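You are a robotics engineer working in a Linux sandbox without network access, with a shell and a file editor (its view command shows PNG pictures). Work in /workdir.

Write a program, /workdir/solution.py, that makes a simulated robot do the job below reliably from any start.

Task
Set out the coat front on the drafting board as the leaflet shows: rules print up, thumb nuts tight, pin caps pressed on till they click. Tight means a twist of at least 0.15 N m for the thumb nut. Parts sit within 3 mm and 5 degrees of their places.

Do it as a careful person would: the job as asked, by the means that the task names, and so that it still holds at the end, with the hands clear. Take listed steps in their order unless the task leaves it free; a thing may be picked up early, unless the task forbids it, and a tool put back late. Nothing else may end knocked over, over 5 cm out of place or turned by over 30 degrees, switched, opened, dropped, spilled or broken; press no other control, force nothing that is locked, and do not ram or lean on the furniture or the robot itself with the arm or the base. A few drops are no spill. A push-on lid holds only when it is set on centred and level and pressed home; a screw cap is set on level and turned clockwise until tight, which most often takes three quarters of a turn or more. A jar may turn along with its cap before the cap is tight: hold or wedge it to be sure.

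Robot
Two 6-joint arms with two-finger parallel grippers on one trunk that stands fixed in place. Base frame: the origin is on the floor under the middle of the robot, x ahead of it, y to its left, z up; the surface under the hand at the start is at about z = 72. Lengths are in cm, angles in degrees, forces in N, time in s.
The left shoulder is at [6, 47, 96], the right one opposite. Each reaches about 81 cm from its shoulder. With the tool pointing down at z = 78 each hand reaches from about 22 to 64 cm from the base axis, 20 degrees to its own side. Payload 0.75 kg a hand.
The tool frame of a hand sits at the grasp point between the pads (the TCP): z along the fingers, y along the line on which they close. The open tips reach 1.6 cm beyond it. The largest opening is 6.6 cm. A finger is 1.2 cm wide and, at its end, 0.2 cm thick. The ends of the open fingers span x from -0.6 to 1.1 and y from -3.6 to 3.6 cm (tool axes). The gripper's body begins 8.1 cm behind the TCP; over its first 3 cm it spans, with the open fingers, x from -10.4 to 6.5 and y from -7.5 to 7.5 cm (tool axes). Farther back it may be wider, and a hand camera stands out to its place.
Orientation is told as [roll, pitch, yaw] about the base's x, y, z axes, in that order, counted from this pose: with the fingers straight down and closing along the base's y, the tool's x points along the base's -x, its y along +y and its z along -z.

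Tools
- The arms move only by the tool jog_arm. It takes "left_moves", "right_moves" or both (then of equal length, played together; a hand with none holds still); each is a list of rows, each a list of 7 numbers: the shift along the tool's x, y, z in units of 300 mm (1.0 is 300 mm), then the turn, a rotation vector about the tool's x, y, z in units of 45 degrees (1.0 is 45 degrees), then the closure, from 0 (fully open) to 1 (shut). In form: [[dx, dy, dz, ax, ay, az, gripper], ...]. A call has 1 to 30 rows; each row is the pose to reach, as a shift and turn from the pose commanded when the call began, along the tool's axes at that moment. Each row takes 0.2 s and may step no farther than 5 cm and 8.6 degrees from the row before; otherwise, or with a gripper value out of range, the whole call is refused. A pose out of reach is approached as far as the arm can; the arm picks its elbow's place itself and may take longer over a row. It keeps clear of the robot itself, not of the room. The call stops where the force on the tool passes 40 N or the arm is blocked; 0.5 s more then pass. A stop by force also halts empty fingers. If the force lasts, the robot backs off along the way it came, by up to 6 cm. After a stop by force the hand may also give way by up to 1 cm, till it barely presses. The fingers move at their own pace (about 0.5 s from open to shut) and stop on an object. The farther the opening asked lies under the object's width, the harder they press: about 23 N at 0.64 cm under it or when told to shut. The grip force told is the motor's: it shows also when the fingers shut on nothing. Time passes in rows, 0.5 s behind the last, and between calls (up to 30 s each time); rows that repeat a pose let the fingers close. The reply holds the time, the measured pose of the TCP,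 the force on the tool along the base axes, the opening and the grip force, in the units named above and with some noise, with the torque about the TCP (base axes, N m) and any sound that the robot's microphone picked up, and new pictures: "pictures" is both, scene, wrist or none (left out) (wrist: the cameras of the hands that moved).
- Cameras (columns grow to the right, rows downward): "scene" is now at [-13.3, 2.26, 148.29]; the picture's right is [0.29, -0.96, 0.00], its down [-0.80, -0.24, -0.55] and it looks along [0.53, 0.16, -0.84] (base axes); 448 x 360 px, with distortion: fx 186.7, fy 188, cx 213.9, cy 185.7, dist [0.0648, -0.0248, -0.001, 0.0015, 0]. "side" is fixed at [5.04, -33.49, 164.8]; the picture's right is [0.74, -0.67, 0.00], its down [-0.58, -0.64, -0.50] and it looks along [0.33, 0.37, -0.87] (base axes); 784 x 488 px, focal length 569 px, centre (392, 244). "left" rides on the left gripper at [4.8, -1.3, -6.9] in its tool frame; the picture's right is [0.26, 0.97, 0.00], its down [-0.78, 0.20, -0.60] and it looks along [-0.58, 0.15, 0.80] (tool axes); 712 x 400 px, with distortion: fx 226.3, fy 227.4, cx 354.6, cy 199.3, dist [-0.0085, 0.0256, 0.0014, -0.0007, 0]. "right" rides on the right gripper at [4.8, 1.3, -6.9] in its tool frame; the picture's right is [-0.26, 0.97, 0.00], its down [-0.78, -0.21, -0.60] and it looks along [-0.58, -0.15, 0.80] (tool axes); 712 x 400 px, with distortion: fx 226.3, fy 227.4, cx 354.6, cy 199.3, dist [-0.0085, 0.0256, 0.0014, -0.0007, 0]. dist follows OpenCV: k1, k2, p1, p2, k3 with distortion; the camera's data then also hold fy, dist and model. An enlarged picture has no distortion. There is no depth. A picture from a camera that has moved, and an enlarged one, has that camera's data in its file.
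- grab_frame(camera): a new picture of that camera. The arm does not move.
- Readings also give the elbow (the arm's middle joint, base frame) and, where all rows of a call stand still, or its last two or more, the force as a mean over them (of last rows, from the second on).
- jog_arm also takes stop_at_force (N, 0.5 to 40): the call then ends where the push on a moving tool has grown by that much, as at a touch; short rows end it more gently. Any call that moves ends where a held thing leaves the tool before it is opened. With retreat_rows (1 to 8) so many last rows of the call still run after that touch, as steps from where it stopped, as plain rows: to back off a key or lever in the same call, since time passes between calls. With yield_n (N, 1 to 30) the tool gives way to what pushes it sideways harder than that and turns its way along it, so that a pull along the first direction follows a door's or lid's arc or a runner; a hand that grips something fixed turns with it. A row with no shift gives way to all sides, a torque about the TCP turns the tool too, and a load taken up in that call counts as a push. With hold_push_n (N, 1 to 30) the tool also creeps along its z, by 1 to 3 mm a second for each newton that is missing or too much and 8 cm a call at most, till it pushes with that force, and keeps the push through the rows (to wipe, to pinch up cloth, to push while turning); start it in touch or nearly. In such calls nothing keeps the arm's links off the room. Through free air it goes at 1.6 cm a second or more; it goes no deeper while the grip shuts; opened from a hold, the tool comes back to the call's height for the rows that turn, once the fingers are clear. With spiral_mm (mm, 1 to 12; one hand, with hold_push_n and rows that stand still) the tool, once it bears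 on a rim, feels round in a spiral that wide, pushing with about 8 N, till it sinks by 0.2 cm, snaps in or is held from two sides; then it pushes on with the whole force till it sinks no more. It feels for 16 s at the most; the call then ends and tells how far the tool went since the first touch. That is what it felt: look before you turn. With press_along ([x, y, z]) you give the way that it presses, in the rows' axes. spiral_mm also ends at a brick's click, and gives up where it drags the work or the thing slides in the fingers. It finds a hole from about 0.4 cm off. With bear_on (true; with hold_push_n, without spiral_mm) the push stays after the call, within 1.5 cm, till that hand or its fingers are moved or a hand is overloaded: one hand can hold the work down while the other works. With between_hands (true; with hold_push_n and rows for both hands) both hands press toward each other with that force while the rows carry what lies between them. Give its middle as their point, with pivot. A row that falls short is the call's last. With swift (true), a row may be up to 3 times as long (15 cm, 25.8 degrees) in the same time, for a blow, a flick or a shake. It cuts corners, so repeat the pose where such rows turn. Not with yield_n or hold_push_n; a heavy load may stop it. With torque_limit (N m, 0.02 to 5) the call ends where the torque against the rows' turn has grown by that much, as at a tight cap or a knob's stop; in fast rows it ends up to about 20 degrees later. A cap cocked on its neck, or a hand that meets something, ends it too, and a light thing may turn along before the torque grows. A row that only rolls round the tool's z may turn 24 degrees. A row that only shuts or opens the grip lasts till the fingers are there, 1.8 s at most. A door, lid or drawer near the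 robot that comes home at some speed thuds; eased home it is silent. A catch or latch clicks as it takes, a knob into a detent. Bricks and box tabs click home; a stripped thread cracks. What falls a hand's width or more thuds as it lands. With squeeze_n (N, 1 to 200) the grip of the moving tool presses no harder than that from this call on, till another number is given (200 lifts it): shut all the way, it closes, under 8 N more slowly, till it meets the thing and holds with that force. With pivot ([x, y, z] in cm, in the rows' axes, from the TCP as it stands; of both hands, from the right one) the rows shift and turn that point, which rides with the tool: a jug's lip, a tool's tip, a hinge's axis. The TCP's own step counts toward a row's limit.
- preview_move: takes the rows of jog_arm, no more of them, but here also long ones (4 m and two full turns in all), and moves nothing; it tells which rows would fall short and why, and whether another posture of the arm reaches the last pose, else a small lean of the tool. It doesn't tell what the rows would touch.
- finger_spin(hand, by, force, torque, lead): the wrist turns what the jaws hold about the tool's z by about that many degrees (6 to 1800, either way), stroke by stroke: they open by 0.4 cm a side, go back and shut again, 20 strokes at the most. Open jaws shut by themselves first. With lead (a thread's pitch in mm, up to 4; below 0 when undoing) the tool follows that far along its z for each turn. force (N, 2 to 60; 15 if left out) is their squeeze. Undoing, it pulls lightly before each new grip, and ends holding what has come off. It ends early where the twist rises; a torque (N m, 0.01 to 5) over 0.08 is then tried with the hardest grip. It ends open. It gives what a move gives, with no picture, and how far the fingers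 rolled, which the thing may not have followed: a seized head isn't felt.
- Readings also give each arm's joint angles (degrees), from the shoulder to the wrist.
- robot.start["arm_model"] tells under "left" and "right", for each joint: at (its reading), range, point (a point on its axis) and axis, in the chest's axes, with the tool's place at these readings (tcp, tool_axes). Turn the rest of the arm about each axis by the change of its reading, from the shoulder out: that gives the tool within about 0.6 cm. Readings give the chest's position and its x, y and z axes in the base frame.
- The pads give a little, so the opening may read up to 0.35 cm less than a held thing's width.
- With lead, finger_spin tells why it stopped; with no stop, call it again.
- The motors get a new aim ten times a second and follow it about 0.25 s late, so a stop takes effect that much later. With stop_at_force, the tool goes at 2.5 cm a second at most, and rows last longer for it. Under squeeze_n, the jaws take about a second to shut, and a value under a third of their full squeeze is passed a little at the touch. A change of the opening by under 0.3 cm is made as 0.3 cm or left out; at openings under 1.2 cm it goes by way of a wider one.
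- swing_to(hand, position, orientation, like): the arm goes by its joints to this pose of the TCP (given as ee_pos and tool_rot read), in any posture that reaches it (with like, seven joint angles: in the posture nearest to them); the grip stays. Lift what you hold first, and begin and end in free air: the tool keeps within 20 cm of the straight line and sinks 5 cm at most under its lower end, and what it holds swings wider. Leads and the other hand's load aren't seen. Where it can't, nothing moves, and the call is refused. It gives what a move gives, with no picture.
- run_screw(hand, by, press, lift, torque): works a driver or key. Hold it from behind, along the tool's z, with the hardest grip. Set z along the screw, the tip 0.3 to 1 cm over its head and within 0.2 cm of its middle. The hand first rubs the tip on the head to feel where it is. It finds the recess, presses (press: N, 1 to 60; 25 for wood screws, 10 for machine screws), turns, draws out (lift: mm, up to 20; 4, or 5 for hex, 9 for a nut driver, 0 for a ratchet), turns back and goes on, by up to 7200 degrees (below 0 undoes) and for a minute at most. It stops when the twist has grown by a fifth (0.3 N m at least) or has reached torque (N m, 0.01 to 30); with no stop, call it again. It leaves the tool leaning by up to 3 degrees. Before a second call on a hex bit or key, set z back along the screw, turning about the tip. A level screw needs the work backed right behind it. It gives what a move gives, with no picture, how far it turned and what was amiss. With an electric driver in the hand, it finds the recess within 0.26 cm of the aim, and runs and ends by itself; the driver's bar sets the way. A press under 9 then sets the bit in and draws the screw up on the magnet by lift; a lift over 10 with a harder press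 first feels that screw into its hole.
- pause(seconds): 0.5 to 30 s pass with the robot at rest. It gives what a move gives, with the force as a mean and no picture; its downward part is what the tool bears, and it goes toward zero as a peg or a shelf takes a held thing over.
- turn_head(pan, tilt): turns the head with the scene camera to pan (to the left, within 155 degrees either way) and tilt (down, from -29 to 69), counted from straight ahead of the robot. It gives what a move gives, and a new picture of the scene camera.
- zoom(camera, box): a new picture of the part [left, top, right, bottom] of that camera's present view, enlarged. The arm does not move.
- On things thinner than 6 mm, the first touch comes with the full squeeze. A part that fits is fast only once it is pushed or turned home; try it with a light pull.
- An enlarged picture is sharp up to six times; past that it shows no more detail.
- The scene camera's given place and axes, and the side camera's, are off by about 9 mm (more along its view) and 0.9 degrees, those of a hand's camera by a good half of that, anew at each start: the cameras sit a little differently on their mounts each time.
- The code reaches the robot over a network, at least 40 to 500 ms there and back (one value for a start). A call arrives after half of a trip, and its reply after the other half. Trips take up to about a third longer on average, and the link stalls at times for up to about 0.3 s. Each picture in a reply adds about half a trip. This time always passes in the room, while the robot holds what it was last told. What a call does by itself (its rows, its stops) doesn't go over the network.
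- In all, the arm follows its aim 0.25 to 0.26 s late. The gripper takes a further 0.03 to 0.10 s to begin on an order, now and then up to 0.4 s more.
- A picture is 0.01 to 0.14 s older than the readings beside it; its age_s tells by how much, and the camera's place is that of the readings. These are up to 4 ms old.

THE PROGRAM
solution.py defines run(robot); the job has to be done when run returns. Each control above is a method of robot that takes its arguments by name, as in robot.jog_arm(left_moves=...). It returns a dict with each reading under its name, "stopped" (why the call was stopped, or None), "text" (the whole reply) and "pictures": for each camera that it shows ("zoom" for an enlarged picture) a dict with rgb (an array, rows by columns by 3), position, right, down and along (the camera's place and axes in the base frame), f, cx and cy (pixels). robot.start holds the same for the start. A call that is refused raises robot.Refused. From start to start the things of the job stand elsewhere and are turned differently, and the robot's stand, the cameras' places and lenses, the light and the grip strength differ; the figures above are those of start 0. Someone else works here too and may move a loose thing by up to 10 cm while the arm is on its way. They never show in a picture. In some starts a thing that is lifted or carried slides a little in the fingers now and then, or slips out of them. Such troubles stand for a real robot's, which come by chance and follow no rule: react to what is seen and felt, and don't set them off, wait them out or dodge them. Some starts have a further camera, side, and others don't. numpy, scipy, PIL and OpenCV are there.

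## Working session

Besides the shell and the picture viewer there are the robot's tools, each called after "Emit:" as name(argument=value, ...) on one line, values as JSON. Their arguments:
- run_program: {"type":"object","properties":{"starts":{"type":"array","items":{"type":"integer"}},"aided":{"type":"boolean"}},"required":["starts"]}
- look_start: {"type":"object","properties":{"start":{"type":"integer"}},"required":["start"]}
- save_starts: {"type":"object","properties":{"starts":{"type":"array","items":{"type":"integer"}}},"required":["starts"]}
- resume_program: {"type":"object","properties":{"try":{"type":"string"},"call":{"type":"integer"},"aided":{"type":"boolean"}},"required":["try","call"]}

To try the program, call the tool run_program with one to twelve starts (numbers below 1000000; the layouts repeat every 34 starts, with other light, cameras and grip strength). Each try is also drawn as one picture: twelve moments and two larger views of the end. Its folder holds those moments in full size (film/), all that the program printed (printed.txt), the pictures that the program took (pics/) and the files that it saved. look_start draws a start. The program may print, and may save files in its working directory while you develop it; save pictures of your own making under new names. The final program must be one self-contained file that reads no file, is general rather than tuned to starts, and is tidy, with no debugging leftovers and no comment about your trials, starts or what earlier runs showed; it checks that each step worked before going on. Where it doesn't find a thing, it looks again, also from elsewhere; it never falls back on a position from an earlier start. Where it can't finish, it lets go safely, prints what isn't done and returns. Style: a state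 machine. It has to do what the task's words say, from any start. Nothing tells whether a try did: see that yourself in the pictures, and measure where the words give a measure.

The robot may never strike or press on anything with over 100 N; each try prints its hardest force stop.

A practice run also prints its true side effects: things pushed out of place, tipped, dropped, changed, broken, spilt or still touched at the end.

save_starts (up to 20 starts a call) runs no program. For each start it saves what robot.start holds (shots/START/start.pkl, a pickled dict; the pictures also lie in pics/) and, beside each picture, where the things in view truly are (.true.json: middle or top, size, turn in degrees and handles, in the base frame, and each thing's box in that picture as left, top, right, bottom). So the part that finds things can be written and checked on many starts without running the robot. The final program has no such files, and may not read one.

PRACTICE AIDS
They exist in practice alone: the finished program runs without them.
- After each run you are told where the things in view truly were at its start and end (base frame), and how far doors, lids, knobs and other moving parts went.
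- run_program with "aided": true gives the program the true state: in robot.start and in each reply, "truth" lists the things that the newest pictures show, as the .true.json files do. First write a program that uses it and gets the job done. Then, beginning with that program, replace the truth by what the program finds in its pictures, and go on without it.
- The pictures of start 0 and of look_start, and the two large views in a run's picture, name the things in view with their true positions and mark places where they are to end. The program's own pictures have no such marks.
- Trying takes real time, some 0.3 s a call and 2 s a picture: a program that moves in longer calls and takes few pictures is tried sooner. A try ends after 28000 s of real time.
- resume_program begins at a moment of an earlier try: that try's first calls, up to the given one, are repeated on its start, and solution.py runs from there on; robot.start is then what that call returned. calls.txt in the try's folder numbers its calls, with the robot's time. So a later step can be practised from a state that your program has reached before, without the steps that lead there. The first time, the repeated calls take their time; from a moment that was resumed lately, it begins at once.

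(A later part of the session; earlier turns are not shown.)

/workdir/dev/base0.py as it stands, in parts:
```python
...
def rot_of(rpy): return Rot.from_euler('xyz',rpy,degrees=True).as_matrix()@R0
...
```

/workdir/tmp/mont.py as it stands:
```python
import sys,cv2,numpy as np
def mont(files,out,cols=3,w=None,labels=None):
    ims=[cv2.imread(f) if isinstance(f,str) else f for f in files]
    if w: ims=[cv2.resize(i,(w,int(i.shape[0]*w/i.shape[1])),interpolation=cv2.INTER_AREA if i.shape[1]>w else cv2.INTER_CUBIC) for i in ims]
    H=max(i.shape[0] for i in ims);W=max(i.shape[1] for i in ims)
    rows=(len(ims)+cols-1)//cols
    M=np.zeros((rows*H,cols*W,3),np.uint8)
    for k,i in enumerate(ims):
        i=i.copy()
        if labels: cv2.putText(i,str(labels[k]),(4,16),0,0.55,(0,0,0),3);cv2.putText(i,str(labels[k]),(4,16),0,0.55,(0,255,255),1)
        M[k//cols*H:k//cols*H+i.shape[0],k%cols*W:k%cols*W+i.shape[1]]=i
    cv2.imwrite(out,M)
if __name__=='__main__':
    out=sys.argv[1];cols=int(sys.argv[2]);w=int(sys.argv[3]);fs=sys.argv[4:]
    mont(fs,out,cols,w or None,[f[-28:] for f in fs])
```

```bash
cd /workdir; cat > dev/trk0.py <<'E'
import numpy as np, cv2, json, glob, pickle, sys
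from scipy.spatial.transform import Rotation as Rot
sys.path.insert(0,'/workdir/tmp')
from mont import mont
def pose(R=np.eye(3),p=(0,0,0)):
    T=np.eye(4);T[:3,:3]=R;T[:3,3]=p;return T
def inv(T): return pose(T[:3,:3].T,-T[:3,:3].T@T[:3,3])
def tf(T,P): return np.asarray(P,float)@T[:3,:3].T+T[:3,3]
def exp6(x): return pose(cv2.Rodrigues(np.array(x[3:],float))[0],x[:3])
def log6(T): return np.r_[T[:3,3],Rot.from_matrix(T[:3,:3]).as_rotvec()]
def rz(d): return Rot.from_euler('z',d,degrees=True).as_matrix()
class View:
    def __init__(s,pic):
        s.rgb=pic['rgb'];s.f=np.array([pic['f'],pic.get('fy',pic['f'])]);s.c=np.array([pic['cx'],pic['cy']])-.5
        s.k=np.array(pic.get('dist',np.zeros(5)),float)
        R=np.array([pic['right'],pic['down'],pic['along']],float).T
        s.T=pose(Rot.from_matrix(R).as_matrix(),pic['position'])
        s.lg=np.log(s.rgb.astype(np.float32)+12)
    def proj(s,P):
        z=np.maximum(P[...,2],.3);x=P[...,0]/z;y=P[...,1]/z;r=np.minimum(x*x+y*y,5);k=s.k
        g=1+k[0]*r+k[1]*r*r
        return np.stack([x*g+2*k[2]*x*y+k[3]*(r+2*x*x),y*g+k[2]*(r+2*y*y)+2*k[3]*x*y],-1)*s.f+s.c
    def ray(s,u):
        u=np.asarray(u,float);x=(u-s.c)/s.f
        for _ in range(12):
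            P=np.concatenate([x,np.ones_like(x[...,:1])],-1); x=x+.7*(u-s.proj(P))/s.f
        return np.concatenate([x,np.ones_like(x[...,:1])],-1)
def loadpic(f):
    j=json.load(open(f[:-3]+'json'));j['rgb']=cv2.imread(f)[...,::-1].copy();return j
def seg(a,b,step=.4):
    a=np.array(a,float);b=np.array(b,float);L=np.linalg.norm(b-a);n=max(1,int(L/step))
    t=(np.arange(n)+.5)/n;P=a+t[:,None]*(b-a);d=(b-a)/L
    return np.c_[P,np.zeros(n),np.tile([d[0],d[1],0],(n,1))]
XS=(13.5,2.1,-7.1,-12.5)
PINS=[(x,y) for x in XS for y in (6.5,-6.5)]+[(13.5,-.4)]
lines=[seg((x,-8.4),(x,8.9)) for x in XS]+[seg((-15.9,y),(15.4,y)) for y in (6.5,-6.5)]+[seg((-5.5,-6.5+1.6*6.1/20.6),(13.5,-.4))]
LN=np.vstack(lines); LN=LN[np.min(np.linalg.norm(LN[:,None,:2]-np.array(PINS),axis=2),1)>.8]
c=[(17,12),(-17,12),(-17,-12),(17,-12)]
ED=np.vstack([seg(c[i],c[(i+1)%4],.6) for i in range(4)])
S=np.vstack([LN,ED]);KIND=np.r_[np.zeros(len(LN)),np.ones(len(ED))]
def track(v,T,sched=((30,12),(16,5),(8,2),(4,1),(4,.7)),draw=False):
    H,W=v.rgb.shape[:2]
    dark=cv2.dilate((cv2.blur(v.rgb,(7,7)).max(2)<55).astype(np.uint8),np.ones((5,5)))
    ch=v.lg[...,0]
    for L,sg in sched:
        P=tf(T,S[:,:3]);D=S[:,3:]@T[:3,:3].T
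        u=v.proj(P);t=v.proj(P+.01*D)-u;t/=np.linalg.norm(t,axis=1)[:,None]+1e-9;n=np.c_[-t[:,1],t[:,0]]
        o=v.proj(P+.01*np.cross(D,T[:3,2]))-u; sc=(o*n).sum(1)*100; n*=np.sign(sc)[:,None]; sc=np.abs(sc)
        ok=(P[:,2]>2)&(u[:,0]>3)&(u[:,0]<W-4)&(u[:,1]>3)&(u[:,1]<H-4)
        ok[ok]&=dark[u[ok,1].astype(int),u[ok,0].astype(int)]==0
        i=np.where(ok)[0];u,n,t,sc=u[i],n[i],t[i],sc[i]
        s=np.arange(-L-6,L+6.1,.5)
        pr=0
        for e in (-1.5,0,1.5):
            q=(u[:,None]+n[:,None]*s[:,None]+t[:,None]*e).astype(np.float32)
            pr=pr+cv2.remap(ch,q[...,0],q[...,1],cv2.INTER_LINEAR,borderMode=cv2.BORDER_REPLICATE)/3
        k=np.arange(12,len(s)-12);ar=np.arange(len(i))[:,None]
        w=np.clip(np.round(2*(sc*.08+1.5)),3,10).astype(int)[:,None]
        sm=cv2.blur(pr,(3,1));cs=np.cumsum(pr,1);hw=np.maximum(w//2-1,1)
        mid=(cs[ar,k+hw]-cs[ar,k-hw-1])/(2*hw+1)
        ridge=(sm[ar,k-w]+sm[ar,k+w])/2-mid-.3*np.abs(sm[ar,k-w]-sm[ar,k+w])
        step=(sm[:,k-2]-sm[:,k+2])*.7
        sco=np.where(KIND[i,None]==0,ridge,step);ss=s[k]
        pk=np.zeros_like(sco);pk[:,1:-1]=np.where((sco[:,1:-1]>=sco[:,:-2])&(sco[:,1:-1]>sco[:,2:])&(sco[:,1:-1]>.07),np.minimum(sco[:,1:-1],.3),0)
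        sub=np.zeros_like(sco);den=2*sco[:,1:-1]-sco[:,:-2]-sco[:,2:];sub[:,1:-1]=np.clip((sco[:,2:]-sco[:,:-2])/(2*np.maximum(den,1e-6)),-.5,.5)*.5
        loc=ss+sub
        for it in range(5):
            u1=v.proj(tf(T,S[i,:3]));cur=((u1-u)*n).sum(1)
            J=np.stack([((v.proj(tf(T@exp6(np.eye(6)[a]*1e-4),S[i,:3]))-u1)*n).sum(1)*1e4 for a in range(6)],1)
            g=pk*np.exp(-.5*((loc-cur[:,None])/sg)**2);j=g.argmax(1);r=loc[ar[:,0],j]-cur;wt=g[ar[:,0],j]/(g[ar[:,0],j]+.05)/(1+(r/sg)**2)
            A=J.T@(J*wt[:,None])/sg**2+np.diag([1,1,1,400,400,400.])
            T=T@exp6(np.linalg.solve(A,J.T@(wt*r)/sg**2))
    good=(wt>.3)&(np.abs(r)<1)
    info=dict(n=len(i),good=good.sum(),rms=np.sqrt(np.mean(r[good]**2)) if good.any() else 9,med=[np.median(r[good&(KIND[i]==a)]) if (good&(KIND[i]==a)).any() else 0 for a in (0,1)],A=A)
    if draw:
        im=v.rgb[...,::-1].copy()
        for a,g in zip(u1,good): cv2.circle(im,(int(a[0]+.5),int(a[1]+.5)),1,(255,0,0) if g else (0,0,255),-1)
        info['im']=im
    return T,info
def views(d,cam='left'):
    log=pickle.load(open(d+'/log.pkl','rb'))
    fs=sorted(glob.glob(d+f'/pics/*_{cam}.png'))[1:]
    ls=[l for l in log if cam in l[3]]
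    assert len(fs)==len(ls)
    return list(zip(fs,ls))
if __name__=='__main__':
  for d,B in (('runs/007_start0',pose(rz(85),(42.4,11.6,74))),('runs/007_start7',pose(rz(-90),(40.6,21.6,74)))):
    out=[];ims=[];corr=np.eye(4);rng=np.random.default_rng(0)
    for k,(f,l) in enumerate(views(d)):
        v=View(loadpic(f));best=None
        T0=inv(v.T@corr)@B
        for tr in range(30):
            x=rng.normal(size=6)*[.8,.8,.8,.04,.04,.04]*(tr>0)
            T,info=track(v,exp6(x)@T0,draw=True)
            if best is None or info['good']>best[1]['good']: best=T,info
            if best[1]['good']>.7*best[1]['n']: break
        T,info=best; C=B@inv(T)
        if k>=26: corr=inv(v.T)@C
        cam=pose(np.array([[.26,.97,0],[-.78,.2,-.6],[-.58,.15,.8]]).T,(4.8,-1.3,-6.9));cam[:3,:3]=Rot.from_matrix(cam[:3,:3]).as_matrix()
        A=v.T@inv(cam);Bt=C@inv(cam)
        out.append((l[2],v.T,C,info['good'],info['n'],info['A']));ims.append(info['im'])
        if k<27: print(k,tr,info['good'],info['n'],round(info['rms'],2),np.round(info['med'],2),'dp',(Bt-A)[:3,3].round(2),'dr',Rot.from_matrix(Bt[:3,:3]@A[:3,:3].T).as_rotvec(degrees=True).round(1),np.round(l[2]['left_joint angles']).astype(int).tolist())
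    pickle.dump(out,open('tmp/'+d[5:]+'.pkl','wb'))
  mont(ims[:24:4],'tmp/m1.png',2)
E
time python3 dev/trk0.py
```

```text
0 0 324 342 0.17 [0.08 0.09] dp [-0.24  0.21 -0.71] dr [ 1.2 -1.5 -3.7] [37, 21, 0, 109, -16, 42, -122]
1 0 223 226 0.14 [0.06 0.07] dp [-0.82  0.3  -0.89] dr [ 0.5 -2.3 -2.8] [37, 42, 0, 70, 20, 82, -129]
2 0 379 387 0.13 [0.04 0.09] dp [-0.32  0.13 -0.68] dr [ 1.4 -1.9 -2.7] [52, 40, 0, 56, -16, 82, -92]
3 0 293 317 0.14 [0.06 0.06] dp [-0.92 -0.02 -0.91] dr [ 1.  -2.3 -2.6] [31, 50, 0, 58, 24, 80, -111]
4 0 355 366 0.17 [0.08 0.09] dp [-0.63 -0.03 -0.8 ] dr [ 1.3 -1.6 -3.5] [38, 11, 0, 113, 0, 55, -86]
5 0 398 421 0.18 [0.06 0.1 ] dp [-0.66 -0.08 -0.81] dr [ 1.5 -1.6 -3.1] [36, 29, 0, 82, 0, 70, -79]
6 0 328 361 0.17 [0.05 0.09] dp [-0.82 -0.37 -0.83] dr [ 1.4 -1.8 -3.3] [32, 30, 0, 96, 18, 52, -81]
7 0 325 334 0.17 [0.03 0.07] dp [-0.61 -0.34 -0.81] dr [ 1.6 -1.3 -3.3] [32, 34, 0, 81, 0, 64, -60]
8 0 347 355 0.15 [0.05 0.09] dp [-0.46 -0.44 -0.83] dr [ 1.7 -1.3 -2.8] [34, 27, 0, 75, 0, 77, -46]
9 0 436 445 0.14 [0.03 0.11] dp [-0.33 -0.47 -0.8 ] dr [ 0.8 -0.8 -2.8] [54, 32, 0, 71, -4, 92, -15]
10 0 362 378 0.15 [0.02 0.09] dp [-0.42 -0.87 -0.69] dr [ 1.2 -1.3 -3.6] [41, 16, 0, 117, 7, 34, -22]
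11 0 352 352 0.12 [0.04 0.05] dp [-0.14 -0.8  -0.78] dr [ 1.1 -1.2 -2.7] [50, 38, 0, 63, 0, 79, 3]
12 0 347 359 0.15 [0.02 0.09] dp [-0.1 -1.1 -0.6] dr [ 1.  -1.2 -3.5] [55, 27, 0, 100, -8, 41, 25]
13 0 340 344 0.14 [0.02 0.1 ] dp [ 0.03 -0.78 -0.78] dr [ 1.1 -1.  -3.2] [41, 22, 0, 92, 0, 64, 16]
14 0 329 342 0.14 [0.02 0.06] dp [-0.1  -0.64 -0.94] dr [ 0.3 -0.9 -3. ] [43, 41, 0, 73, 7, 80, 28]
15 0 345 359 0.15 [-0.    0.14] dp [ 0.39 -1.16 -0.34] dr [ 1.  -0.9 -3.4] [63, 34, 0, 86, -29, 50, 78]
16 0 366 371 0.13 [0.04 0.09] dp [ 0.13 -0.59 -1.01] dr [ 0.4 -1.1 -3. ] [37, 23, 0, 90, 12, 76, 42]
17 0 372 377 0.12 [0.  0.1] dp [ 0.44 -0.63 -0.81] dr [ 0.5 -1.2 -3. ] [48, 34, 0, 74, 0, 73, 68]
18 0 378 382 0.12 [0.02 0.07] dp [ 0.34 -0.52 -1.02] dr [ 0.4 -1.4 -2.7] [38, 31, 0, 72, 14, 82, 66]
19 0 338 347 0.12 [0.02 0.09] dp [ 0.33 -0.51 -0.98] dr [ 0.1 -1.5 -3. ] [42, 37, 0, 79, 16, 67, 78]
20 0 402 416 0.14 [-0.02  0.08] dp [ 0.64 -0.43 -0.76] dr [-0.1 -1.4 -3.1] [58, 40, 0, 73, 0, 67, 112]
21 0 288 294 0.13 [0.   0.07] dp [ 0.66 -0.15 -0.84] dr [ 0.3 -1.5 -2.9] [46, 22, 0, 83, 1, 75, 112]
22 0 229 240 0.17 [0.04 0.06] dp [ 0.56 -0.07 -0.78] dr [ 0.4 -1.4 -3.1] [39, 50, 0, 61, 0, 70, 114]
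23 0 275 276 0.11 [-0.    0.08] dp [ 0.66  0.19 -0.64] dr [ 0.1 -1.2 -2.7] [55, 40, 0, 54, -10, 97, 142]
24 0 326 336 0.14 [0.   0.11] dp [ 0.48  0.16 -0.78] dr [ 0.3 -1.8 -2.9] [44, 48, 0, 56, 0, 76, 143]
25 0 232 240 0.15 [0.01 0.09] dp [ 0.41  0.18 -0.76] dr [ 0.1 -1.7 -3.4] [47, 38, 0, 82, 0, 60, 157]
26 0 233 238 0.15 [0.01 0.1 ] dp [ 0.17 -0.77 -0.77] dr [ 0.6 -0.8 -3.6] [41, 33, 0, 97, 0, 50, 41]
0 0 319 348 0.21 [0.03 0.13] dp [ 0.44 -0.06  0.32] dr [-1.7 -2.4  1. ] [25, 12, 0, 124, -15, 34, -133]
1 0 261 290 0.19 [-0.04  0.05] dp [ 0.54  0.26 -0.64] dr [-0.2 -2.8  2.2] [27, 30, 0, 93, 18, 74, -140]
2 0 377 380 0.23 [-0.05  0.17] dp [0.19 0.05 0.09] dr [-1.8 -2.1  0.6] [47, 22, 0, 87, -16, 68, -95]
3 0 296 337 0.17 [-0.04  0.14] dp [ 0.35  0.6  -0.59] dr [ 0.1 -2.5  2.4] [22, 38, 0, 81, 23, 74, -123]
4 0 402 422 0.28 [-0.06  0.17] dp [ 0.1   0.54 -0.08] dr [-0.8 -2.6  1.4] [25, 18, 0, 99, 0, 62, -100]
5 0 302 335 0.21 [0.   0.17] dp [ 0.05  0.82 -0.37] dr [-0.1 -2.4  2.2] [21, 20, 0, 109, 18, 53, -105]
6 0 276 299 0.24 [-0.05  0.13] dp [-0.07  0.69 -0.51] dr [ 0.5 -1.9  2.5] [15, 24, 0, 88, 27, 69, -98]
7 0 303 329 0.2 [0.01 0.13] dp [-0.38  0.62 -0.18] dr [-0.4 -2.2  1.4] [19, 24, 0, 84, 0, 72, -72]
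8 0 290 299 0.2 [0.02 0.13] dp [-0.55  0.62 -0.09] dr [-0.7 -2.3  1.4] [22, 27, 0, 99, 0, 55, -58]
9 0 343 365 0.22 [0.01 0.17] dp [-0.64  0.37 -0.18] dr [-0.6 -1.9  1.4] [24, 14, 0, 95, 0, 70, -46]
10 0 357 390 0.22 [-0.02  0.17] dp [-0.74  0.45 -0.12] dr [-0.6 -1.8  2. ] [28, 6, 0, 132, 14, 31, -42]
11 0 361 366 0.22 [0.04 0.15] dp [-0.88 -0.1  -0.16] dr [-1.4 -1.2  1.5] [44, 21, 0, 92, -1, 66, -3]
12 0 388 397 0.2 [0.03 0.15] dp [-1.04 -0.13 -0.14] dr [-1.1 -1.6  1.5] [31, 12, 0, 111, 0, 59, -4]
13 0 352 359 0.22 [0.01 0.12] dp [-1.08 -0.29 -0.12] dr [-1.1 -1.6  1.6] [36, 28, 0, 96, 3, 71, 10]
14 0 376 389 0.21 [0.05 0.18] dp [-1.51 -0.78 -0.39] dr [-2.4  0.6  0.3] [56, 17, 0, 116, -34, 32, 69]
15 0 393 397 0.21 [-0.01  0.15] dp [-1.02 -0.58 -0.15] dr [-1.  -1.7  1.8] [29, 12, 0, 107, 8, 73, 24]
16 0 392 403 0.26 [0.03 0.22] dp [-1.02 -0.83 -0.15] dr [-1.9 -1.3  1.5] [41, 19, 0, 98, 0, 64, 49]
17 0 422 428 0.22 [0.02 0.2 ] dp [-0.81 -0.87 -0.1 ] dr [-1.2 -1.7  1.9] [29, 19, 0, 92, 12, 78, 46]
18 0 364 374 0.26 [0.06 0.21] dp [-0.65 -0.99  0.01] dr [-1.2 -1.6  2.1] [34, 26, 0, 99, 15, 63, 57]
19 0 373 376 0.22 [0.1 0.2] dp [-0.66 -1.24 -0.17] dr [-2.2 -1.5  1.3] [38, 8, 0, 103, 0, 68, 80]
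20 6 347 358 0.23 [0.03 0.15] dp [-0.63 -1.45 -0.71] dr [-2.6 -0.8  0.2] [54, 26, 0, 85, -24, 79, 115]
21 0 349 353 0.25 [0.11 0.22] dp [-0.44 -1.49 -0.52] dr [-2.6 -1.2  0.7] [50, 18, 0, 91, -14, 77, 118]
22 0 314 323 0.2 [0.05 0.14] dp [-0.15 -1.31 -0.1 ] dr [-2.  -1.9  1.4] [37, 32, 0, 86, 0, 63, 114]
23 0 385 460 0.24 [0.01 0.14] dp [-0.03 -1.44 -0.53] dr [-2.5 -1.7  0.8] [52, 48, 0, 51, -10, 91, 140]
24 0 413 443 0.23 [0.02 0.16] dp [ 0.25 -1.31 -0.1 ] dr [-2.2 -2.   1.3] [44, 49, 0, 52, 0, 79, 142]
25 0 254 273 0.23 [-0.    0.22] dp [ 0.33 -1.21 -0.02] dr [-2.1 -2.1  1.5] [40, 27, 0, 105, 0, 49, 150]
26 0 241 257 0.22 [0.11 0.19] dp [-1.11 -0.6  -0.07] dr [-1.5 -1.6  1.5] [31, 23, 0, 116, 0, 42, 31]
real	0m8.279s
user	0m8.130s
sys	0m0.252s
```

```bash
cd /workdir; cat > dev/kin0.py <<'E'
import sys; sys.path.insert(0,'dev')
from trk0 import *
from base0 import rot_of
from scipy.optimize import least_squares
np.set_printoptions(precision=2,suppress=True,linewidth=170)
IDX=[0,1,3,4,5,6]
def rax(a,th): return cv2.Rodrigues(np.array(a)*th)[0]
def fk(q,side=1):
    q=np.radians(q)
    R=rax([0,0,-side*1.],q[0]);p=np.array([6,47.*side,96]);fr=[(p,R[:,2]*-side)]
    R=R@rax([0,1.,0],q[1]);fr.append((p,R[:,1]));p=p+R@[6,0,30]
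    R=R@rax([0,1.,0],q[2]-np.pi/2);fr.append((p,R[:,1]))
    R=R@rax([-1.*side,0,0],q[3]);fr.append((p,R[:,0]*-side));p=p+R@[30,0,0]
    R=R@rax([0,1.,0],q[4]);fr.append((p,R[:,1]))
    R=R@rax([-1.*side,0,0],q[5]);fr.append((p,R[:,0]*-side));p=p+R@[20,0,0]
    return pose(R@np.array([[0,0,1],[0,1,0],[-1,0,0.]]),p),fr
if __name__=='__main__':
  for nm in ('007_start0','007_start7'):
    D=pickle.load(open(f'tmp/{nm}.pkl','rb'))
    Q=np.array([np.array(d[0]['left_joint angles'])[IDX] for d in D])
    RD=[pose(rot_of(d[0]['left_tool_rot']),d[0]['left_ee_pos']) for d in D]
    e=np.array([log6(inv(fk(q)[0])@r) for q,r in zip(Q,RD)]);print('fk check',np.abs(e).max(0)*[1,1,1,57,57,57], e.mean(0))
    M=[inv(r)@d[1] for r,d in zip(RD,D)];print('mount',M[0][:3].round(4).tolist(),np.std([log6(inv(M[0])@m) for m in M],0))
    def tau(q):
        T,fr=fk(q);pts=[(fr[1][0]+fr[2][0])/2,(fr[2][0]+fr[4][0])/2,fr[4][0]*.55+T[:3,3]*.45]
        m=[1,1,.8]
        return np.array([sum(m[k]*np.cross(pts[k]-fr[j][0],[0,0,-.1])@fr[j][1] for k in range(3) if j<(2,4,6)[k]) for j in range(6)])
    TA=np.array([tau(q) for q in Q])
    def pred(x,i):
        q=Q[i]+x[:6]+x[18:24]*TA[i]+x[24:30]*(Q[i]-Q[:26].mean(0))/100
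        return exp6(x[12:18]*[1,1,1,.01745,.01745,.01745])@fk(q)[0]@inv(fk(Q[i])[0])@D[i][1]@exp6(x[6:12]*[1,1,1,.01745,.01745,.01745])
    for name,pr in (('off+cam',[3]*6+[.5]*6+[.01]*6+[.001]*12),('+base',[3]*6+[.5]*6+[1,1,1,1,1,1]+[.001]*12),('+sag',[3]*6+[.5]*6+[.01]*6+[1]*6+[.001]*6),('+sag+base',[3]*6+[.5]*6+[1]*6+[1]*6+[.001]*6),('all',[3]*6+[.5]*6+[1]*6+[1]*6+[1]*6)):
        def res(x,idx=range(27)): return np.array([log6(inv(pred(x,i)@inv(M[0]))@D[i][2]@inv(M[0]))*[1,1,1,57.3,57.3,57.3] for i in idx])
        s=least_squares(lambda x:np.r_[(res(x)/[.05,.05,.05,.15,.15,.15]).ravel(),x/pr],np.zeros(30))
        print(name,'rms',res(s.x).std(0),'\n   off',s.x[:6],'cam',s.x[6:12],'\n   base',s.x[12:18],'sag',s.x[18:24],'gain',s.x[24:])
    print('steps: read | true (mm, rel), rot read | true')
    for i in range(27,87):
        A=D[i][1]@inv(M[0]);B=D[i][2]@inv(M[0]);A0=D[26][1]@inv(M[0]);B0=D[26][2]@inv(M[0])
        a=log6(inv(A0)@A);b=log6(inv(B0)@B)
        if nm[-1]=='0': print(i,(a[:3]*10).round(1),((b-a)[:3]*10).round(1),(a[3:]*57.3).round(1),((b-a)[3:]*57.3).round(1),D[i][0]['left_contact_force'])
E
time python3 dev/kin0.py
```

```text
fk check [0.08 0.1  0.11 0.13 0.16 0.2 ] [ 0.01  0.02 -0.05 -0.   -0.   -0.  ]
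mount [[0.2558, -0.7758, -0.5768, 4.8055], [0.9667, 0.2064, 0.1512, -1.2829], [0.0018, -0.5963, 0.8028, -6.9502]] [0.02 0.02 0.02 0.   0.   0.  ]
off+cam rms [0.05 0.04 0.03 0.08 0.04 0.04] 
   off [ 0.77 -0.14  0.32 -1.72 -0.77 -1.61] cam [-0.63 -0.28  0.7   0.52 -0.01  0.14] 
   base [-0.01 -0.01  0.    0.01 -0.01  0.01] sag [-0.  0.  0.  0.  0. -0.] gain [-0.  0. -0. -0. -0.  0.]
+base rms [0.02 0.02 0.02 0.05 0.04 0.03] 
   off [ 0.57 -0.22  0.19 -1.84 -0.72 -2.03] cam [-0.6  -0.26  0.69  0.51 -0.01  0.13] 
   base [-0.44 -0.25 -0.02  0.05  0.19  0.28] sag [ 0.  0.  0.  0. -0. -0.] gain [-0. -0. -0. -0.  0.  0.]
+sag rms [0.05 0.04 0.03 0.08 0.04 0.04] 
   off [ 0.78 -0.21  0.31 -1.72 -0.74 -1.61] cam [-0.63 -0.28  0.71  0.52 -0.01  0.13] 
   base [-0.01 -0.01  0.    0.01 -0.01  0.  ] sag [-0.    0.01  0.    0.05  0.17 -0.  ] gain [-0. -0.  0.  0. -0.  0.]
+sag+base rms [0.02 0.02 0.02 0.05 0.04 0.03] 
   off [ 0.54 -0.19  0.13 -1.84 -0.73 -2.04] cam [-0.6  -0.27  0.69  0.51 -0.01  0.13] 
   base [-0.42 -0.3   0.01  0.02  0.16  0.25] sag [ 0.   -0.    0.03  0.09  0.    0.  ] gain [-0. -0.  0.  0. -0.  0.]
all rms [0.02 0.02 0.02 0.05 0.04 0.02] 
   off [ 0.59 -0.51  0.08 -1.84 -0.7  -2.03] cam [-0.6  -0.26  0.67  0.51 -0.01  0.13] 
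   base [-0.47 -0.23 -0.03  0.06  0.2   0.3 ] sag [ 0.    0.04  0.01  0.11 -0.14 -0.  ] gain [-0.13 -0.41  0.03  0.08 -0.08  0.  ]
steps: read | true (mm, rel), rot read | true
27 [-0.1  0.2  0.1] [ 0.  -0.   0.1] [-0.  0. -0.] [-0. -0. -0.] [-2.5, 1.0, 2.4]
28 [-0.1  0.2  0.2] [0.  0.  0.1] [-0.  0. -0.] [-0. -0. -0.] [3.8, -2.5, 1.4]
29 [1.8 2.2 2.4] [ 0.2 -0.4 -0. ] [-0.2  0.2 -0. ] [ 0. -0.  0.] [4.0, -3.6, -0.7]
30 [3.4 3.6 3.9] [ 0.3 -0.4  0.1] [-0.3  0.3 -0. ] [ 0.  0. -0.] [4.7, -5.2, -2.2]
31 [5.2 5.1 5.7] [ 0.6 -0.4  0.1] [-0.5  0.5 -0. ] [0.1 0.  0. ] [6.3, -6.2, -4.0]
32 [5.4 5.2 5.6] [ 0.6 -0.4  0.1] [-0.6  0.6 -0. ] [0.1 0.  0. ] [0.8, -0.8, -3.6]
33 [5.9 5.4 5.5] [ 0.5 -0.2  0.1] [-0.6  0.7 -0. ] [0.1 0.  0. ] [-2.1, 1.3, -1.8]
34 [5.8 5.4 5.3] [ 0.5 -0.3  0.2] [-0.6  0.7 -0. ] [0.1 0.  0. ] [-3.5, 1.6, -2.6]
35 [3.8 4.2 3.1] [ 0.5 -0.5  0.1] [-0.5  0.6 -0. ] [ 0.  0. -0.] [-4.8, 4.5, -1.3]
36 [2.7 3.1 2.3] [ 0.3 -0.1 -0. ] [-0.4  0.5 -0. ] [0. 0. 0.] [-5.9, 4.5, 0.6]
37 [1.5 4.4 2. ] [ 0.6 -0.5  0.2] [-0.4  0.4 -0. ] [ 0.1  0.  -0. ] [-5.9, 3.4, 0.1]
38 [-0.8  4.3  0.8] [ 0.4 -0.1  0.1] [-0.3  0.3 -0. ] [0. 0. 0.] [-7.8, 4.7, 1.3]
39 [-3.3  3.9 -0.4] [0.3 0.3 0.2] [-0.2  0.2 -0. ] [-0.  0. -0.] [-8.1, 5.6, 2.8]
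40 [-4.1  3.4  0.4] [0.3 0.3 0.2] [-0.2  0.2 -0. ] [ 0.  0. -0.] [-7.6, 5.2, 2.2]
41 [-5.7  3.8 -0.2] [0.3 0.4 0.3] [-0.2  0.2 -0. ] [-0.  0. -0.] [-7.8, 6.4, 2.5]
42 [-5.9  3.7 -0.2] [0.3 0.5 0.3] [-0.2  0.2 -0. ] [-0.  0. -0.] [-7.1, 5.1, 2.2]
43 [-6.4  3.4  0. ] [0.3 0.3 0.1] [-0.1  0.1 -0. ] [-0.  0. -0.] [-0.1, -0.1, 1.4]
44 [-6.6  3.3  0.1] [0.2 0.3 0.1] [-0.  0. -0.] [-0.  0. -0.] [3.5, -3.0, -0.4]
45 [-5.8  3.8  0.6] [0.4 0.5 0.3] [-0.1  0.1 -0. ] [-0.  0. -0.] [4.6, -3.8, -1.0]
46 [-4.   3.9  1.5] [0.3 0.3 0.3] [-0.2  0.2  0.1] [ 0.  0. -0.] [5.0, -3.3, -0.7]
47 [-3.2  4.5  2.3] [0.4 0.4 0.2] [-0.3  0.4  0.1] [ 0.  0. -0.] [5.7, -4.4, -1.3]
48 [-1.4  6.1  4.3] [0.7 0.2 0.2] [-0.4  0.5  0.1] [ 0.  0. -0.] [6.5, -4.8, -3.2]
49 [-0.1  7.5  5.3] [ 0.6 -0.2  0.2] [-0.5  0.6  0. ] [0. 0. 0.] [7.9, -7.0, -4.2]
50 [0.1 8.3 5.9] [ 0.7 -0.   0.2] [-0.6  0.6  0. ] [0. 0. 0.] [6.8, -6.6, -4.3]
51 [ 1.  10.6  6.9] [ 1.  -0.   0.3] [-0.7  0.8 -0. ] [0.1 0.  0. ] [8.5, -7.3, -4.4]
52 [ 1.  10.7  6.8] [ 1.  -0.1  0.3] [-0.7  0.8 -0. ] [0.  0.1 0. ] [4.3, -3.6, -4.7]
53 [ 1.4 11.3  6.5] [ 1.  -0.2  0.3] [-0.8  0.9 -0. ] [0. 0. 0.] [0.6, 0.4, -4.0]
54 [ 1.5 11.3  6.3] [ 1.  -0.2  0.4] [-0.8  1.  -0. ] [0. 0. 0.] [-2.2, 2.5, -3.0]
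55 [-0.7  9.3  4.7] [1.  0.1 0.2] [-0.6  0.7 -0. ] [ 0.  0. -0.] [-3.0, 4.7, -1.4]
56 [-1.1  7.6  3.6] [0.6 0.3 0.2] [-0.5  0.6  0.1] [ 0.  0. -0.] [-5.3, 4.4, -0.7]
57 [-1.1  5.8  2.4] [ 0.5 -0.1  0.3] [-0.4  0.5  0.1] [0. 0. 0.] [-6.3, 5.0, 1.3]
58 [-1.8  4.9  1.4] [ 0.4 -0.   0.2] [-0.4  0.4  0.1] [0. 0. 0.] [-6.1, 5.5, 1.6]
59 [-1.4  1.7  0.3] [0.2 0.1 0.2] [-0.3  0.3  0.1] [0. 0. 0.] [-6.2, 5.8, 1.2]
60 [-1.9  0.7 -0.2] [0.1 0.1 0.2] [-0.2  0.2  0.1] [-0.  0.  0.] [-6.1, 7.6, 2.2]
61 [-1.6 -1.1 -0.4] [-0.   0.3 -0. ] [-0.2  0.2  0.1] [ 0. -0. -0.] [-7.4, 7.6, 2.1]
62 [-1.9 -1.4 -0.4] [-0.   0.3 -0. ] [-0.1  0.1  0.1] [ 0.  0. -0.] [-3.5, 3.9, 3.8]
63 [-2.  -1.4 -0.3] [ 0.1  0.3 -0.1] [-0.1  0.1  0.1] [ 0. -0. -0.] [-0.9, 0.8, 1.0]
64 [-2.2 -1.3 -0.3] [-0.   0.3 -0.1] [-0.1  0.1  0.1] [-0.  0. -0.] [3.3, -3.2, 0.6]
65 [-1.2 -0.2  0.7] [0.2 0.1 0.2] [-0.2  0.2  0.1] [ 0. -0. -0.] [4.5, -4.5, -0.2]
66 [-1.7  1.7  1.3] [0.2 0.  0.3] [-0.2  0.2 -0. ] [ 0. -0.  0.] [3.7, -4.1, -0.1]
67 [-1.7  2.2  1.9] [ 0.2 -0.2  0.2] [-0.1  0.1  0. ] [ 0.  0. -0.] [2.8, -4.3, 0.0]
68 [-2.3  1.9  2.3] [ 0.4 -0.2  0. ] [-0.  0. -0.] [0. 0. 0.] [3.8, -3.1, 1.4]
69 [-2.5  1.7  2.5] [ 0.3 -0.1  0. ] [ 0.  -0.1 -0. ] [0. 0. 0.] [1.3, -2.2, 2.8]
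70 [-2.7  1.4  3.3] [ 0.2 -0.   0.2] [ 0.1 -0.1  0. ] [-0.  0.  0.] [-0.6, -0.3, 3.8]
71 [-2.1  2.1  5.6] [ 0.4 -0.2 -0. ] [-0.  0.  0.] [0. 0. 0.] [-3.2, 2.2, 3.6]
72 [-2.1  2.1  5.7] [ 0.4 -0.2 -0.1] [-0.   0.1 -0. ] [0. 0. 0.] [0.5, 0.0, 2.1]
73 [-1.9  2.5  5.4] [ 0.6 -0.1  0.3] [-0.2  0.2  0. ] [0. 0. 0.] [0.7, 0.5, 0.6]
74 [-1.5  2.8  5.5] [ 0.6 -0.1  0.3] [-0.3  0.3  0. ] [0. 0. 0.] [1.2, 0.3, -1.7]
75 [-0.7  3.3  5.4] [0.6 0.  0.4] [-0.4  0.5  0. ] [ 0.  0. -0.] [1.1, -1.8, -1.4]
76 [-0.   4.   5.5] [ 0.5 -0.1  0.2] [-0.6  0.6  0. ] [0. 0. 0.] [2.6, -2.9, -4.2]
77 [0.1 4.1 5.4] [ 0.5 -0.1  0.2] [-0.6  0.7  0. ] [0. 0. 0.] [5.8, -5.2, -5.3]
78 [0.4 4.4 5.1] [ 0.5 -0.1  0.2] [-0.7  0.7  0. ] [0. 0. 0.] [6.7, -5.7, -6.3]
79 [1.  4.5 4.5] [0.4 0.1 0.1] [-0.7  0.9 -0. ] [0. 0. 0.] [5.0, -4.7, -5.8]
80 [1.4 5.2 3.7] [0.7 0.1 0.2] [-0.9  1.   0. ] [ 0.  0. -0.] [2.3, -2.6, -5.2]
81 [1.5 5.3 2.1] [0.5 0.  0.2] [-0.9  1.   0. ] [ 0.  0. -0.] [2.8, -2.6, -5.7]
82 [1.4 5.3 1.9] [ 0.5 -0.   0.2] [-0.9  1.   0. ] [ 0.  0. -0.] [0.5, -0.6, -5.4]
83 [0.6 4.4 1.7] [0.5 0.3 0.2] [-0.7  0.8 -0. ] [ 0.  0. -0.] [2.7, -3.0, -3.3]
84 [-0.4  4.   1.6] [ 0.6 -0.   0.3] [-0.5  0.6 -0. ] [ 0.  0. -0.] [2.4, -2.4, -1.7]
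85 [-0.8  3.7  1.5] [0.6 0.  0.3] [-0.4  0.5 -0. ] [ 0.  0. -0.] [1.0, -1.7, -0.9]
86 [-1.1  3.2  1.4] [0.3 0.2 0.3] [-0.3  0.3 -0. ] [0. 0. 0.] [-0.6, -0.4, -0.1]
fk check [0.08 0.08 0.1  0.13 0.16 0.16] [ 0.02  0.01 -0.04 -0.   -0.   -0.  ]
mount [[0.2555, -0.7759, -0.5768, 4.7799], [0.9668, 0.2056, 0.1516, -1.3002], [0.001, -0.5964, 0.8027, -6.9456]] [0.03 0.02 0.02 0.   0.   0.  ]
off+cam rms [0.1  0.07 0.06 0.26 0.15 0.09] 
   off [ 0.37 -0.87  1.72  0.24 -3.26  1.67] cam [-0.05 -0.69 -0.52  0.49  0.09  0.12] 
   base [-0.03  0.   -0.    0.   -0.06  0.03] sag [-0.  0.  0.  0.  0. -0.] gain [ 0.  0. -0. -0.  0.  0.]
+base rms [0.03 0.03 0.03 0.08 0.11 0.03] 
   off [-0.28  0.18  0.51  0.31 -2.93  0.77] cam [-0.01 -0.66 -0.48  0.55  0.1   0.02] 
   base [-0.24 -0.29  0.07 -0.02 -0.32  0.2 ] sag [ 0. -0.  0.  0.  0. -0.] gain [-0. -0. -0. -0.  0. -0.]
+sag rms [0.1  0.07 0.04 0.26 0.15 0.06] 
   off [ 0.39 -1.57  1.6   0.23 -3.15  1.68] cam [-0.05 -0.75 -0.45  0.5   0.1   0.11] 
   base [-0.03 -0.   -0.    0.   -0.05  0.02] sag [-0.    0.07  0.05  0.5   0.71 -0.  ] gain [ 0.  0. -0.  0.  0.  0.]
+sag+base rms [0.04 0.02 0.03 0.08 0.11 0.03] 
   off [-0.32  0.48  0.22  0.3  -3.    0.78] cam [-0.01 -0.69 -0.44  0.55  0.1   0.02] 
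   base [-0.19 -0.37  0.23 -0.08 -0.38  0.15] sag [ 0.   -0.02  0.08  0.17  0.27 -0.  ] gain [-0. -0. -0. -0. -0. -0.]
all rms [0.04 0.02 0.02 0.08 0.11 0.03] 
   off [-0.3   0.09  0.61  0.3  -2.97  0.77] cam [-0.01 -0.67 -0.47  0.55  0.1   0.02] 
   base [-0.21 -0.36  0.14 -0.06 -0.35  0.17] sag [-0.    0.02 -0.02  0.01  0.31 -0.  ] gain [-0.05 -0.56 -0.3  -0.1  -0.08 -0.01]
steps: read | true (mm, rel), rot read | true
real	0m11.417s
user	0m11.532s
sys	0m0.056s
```

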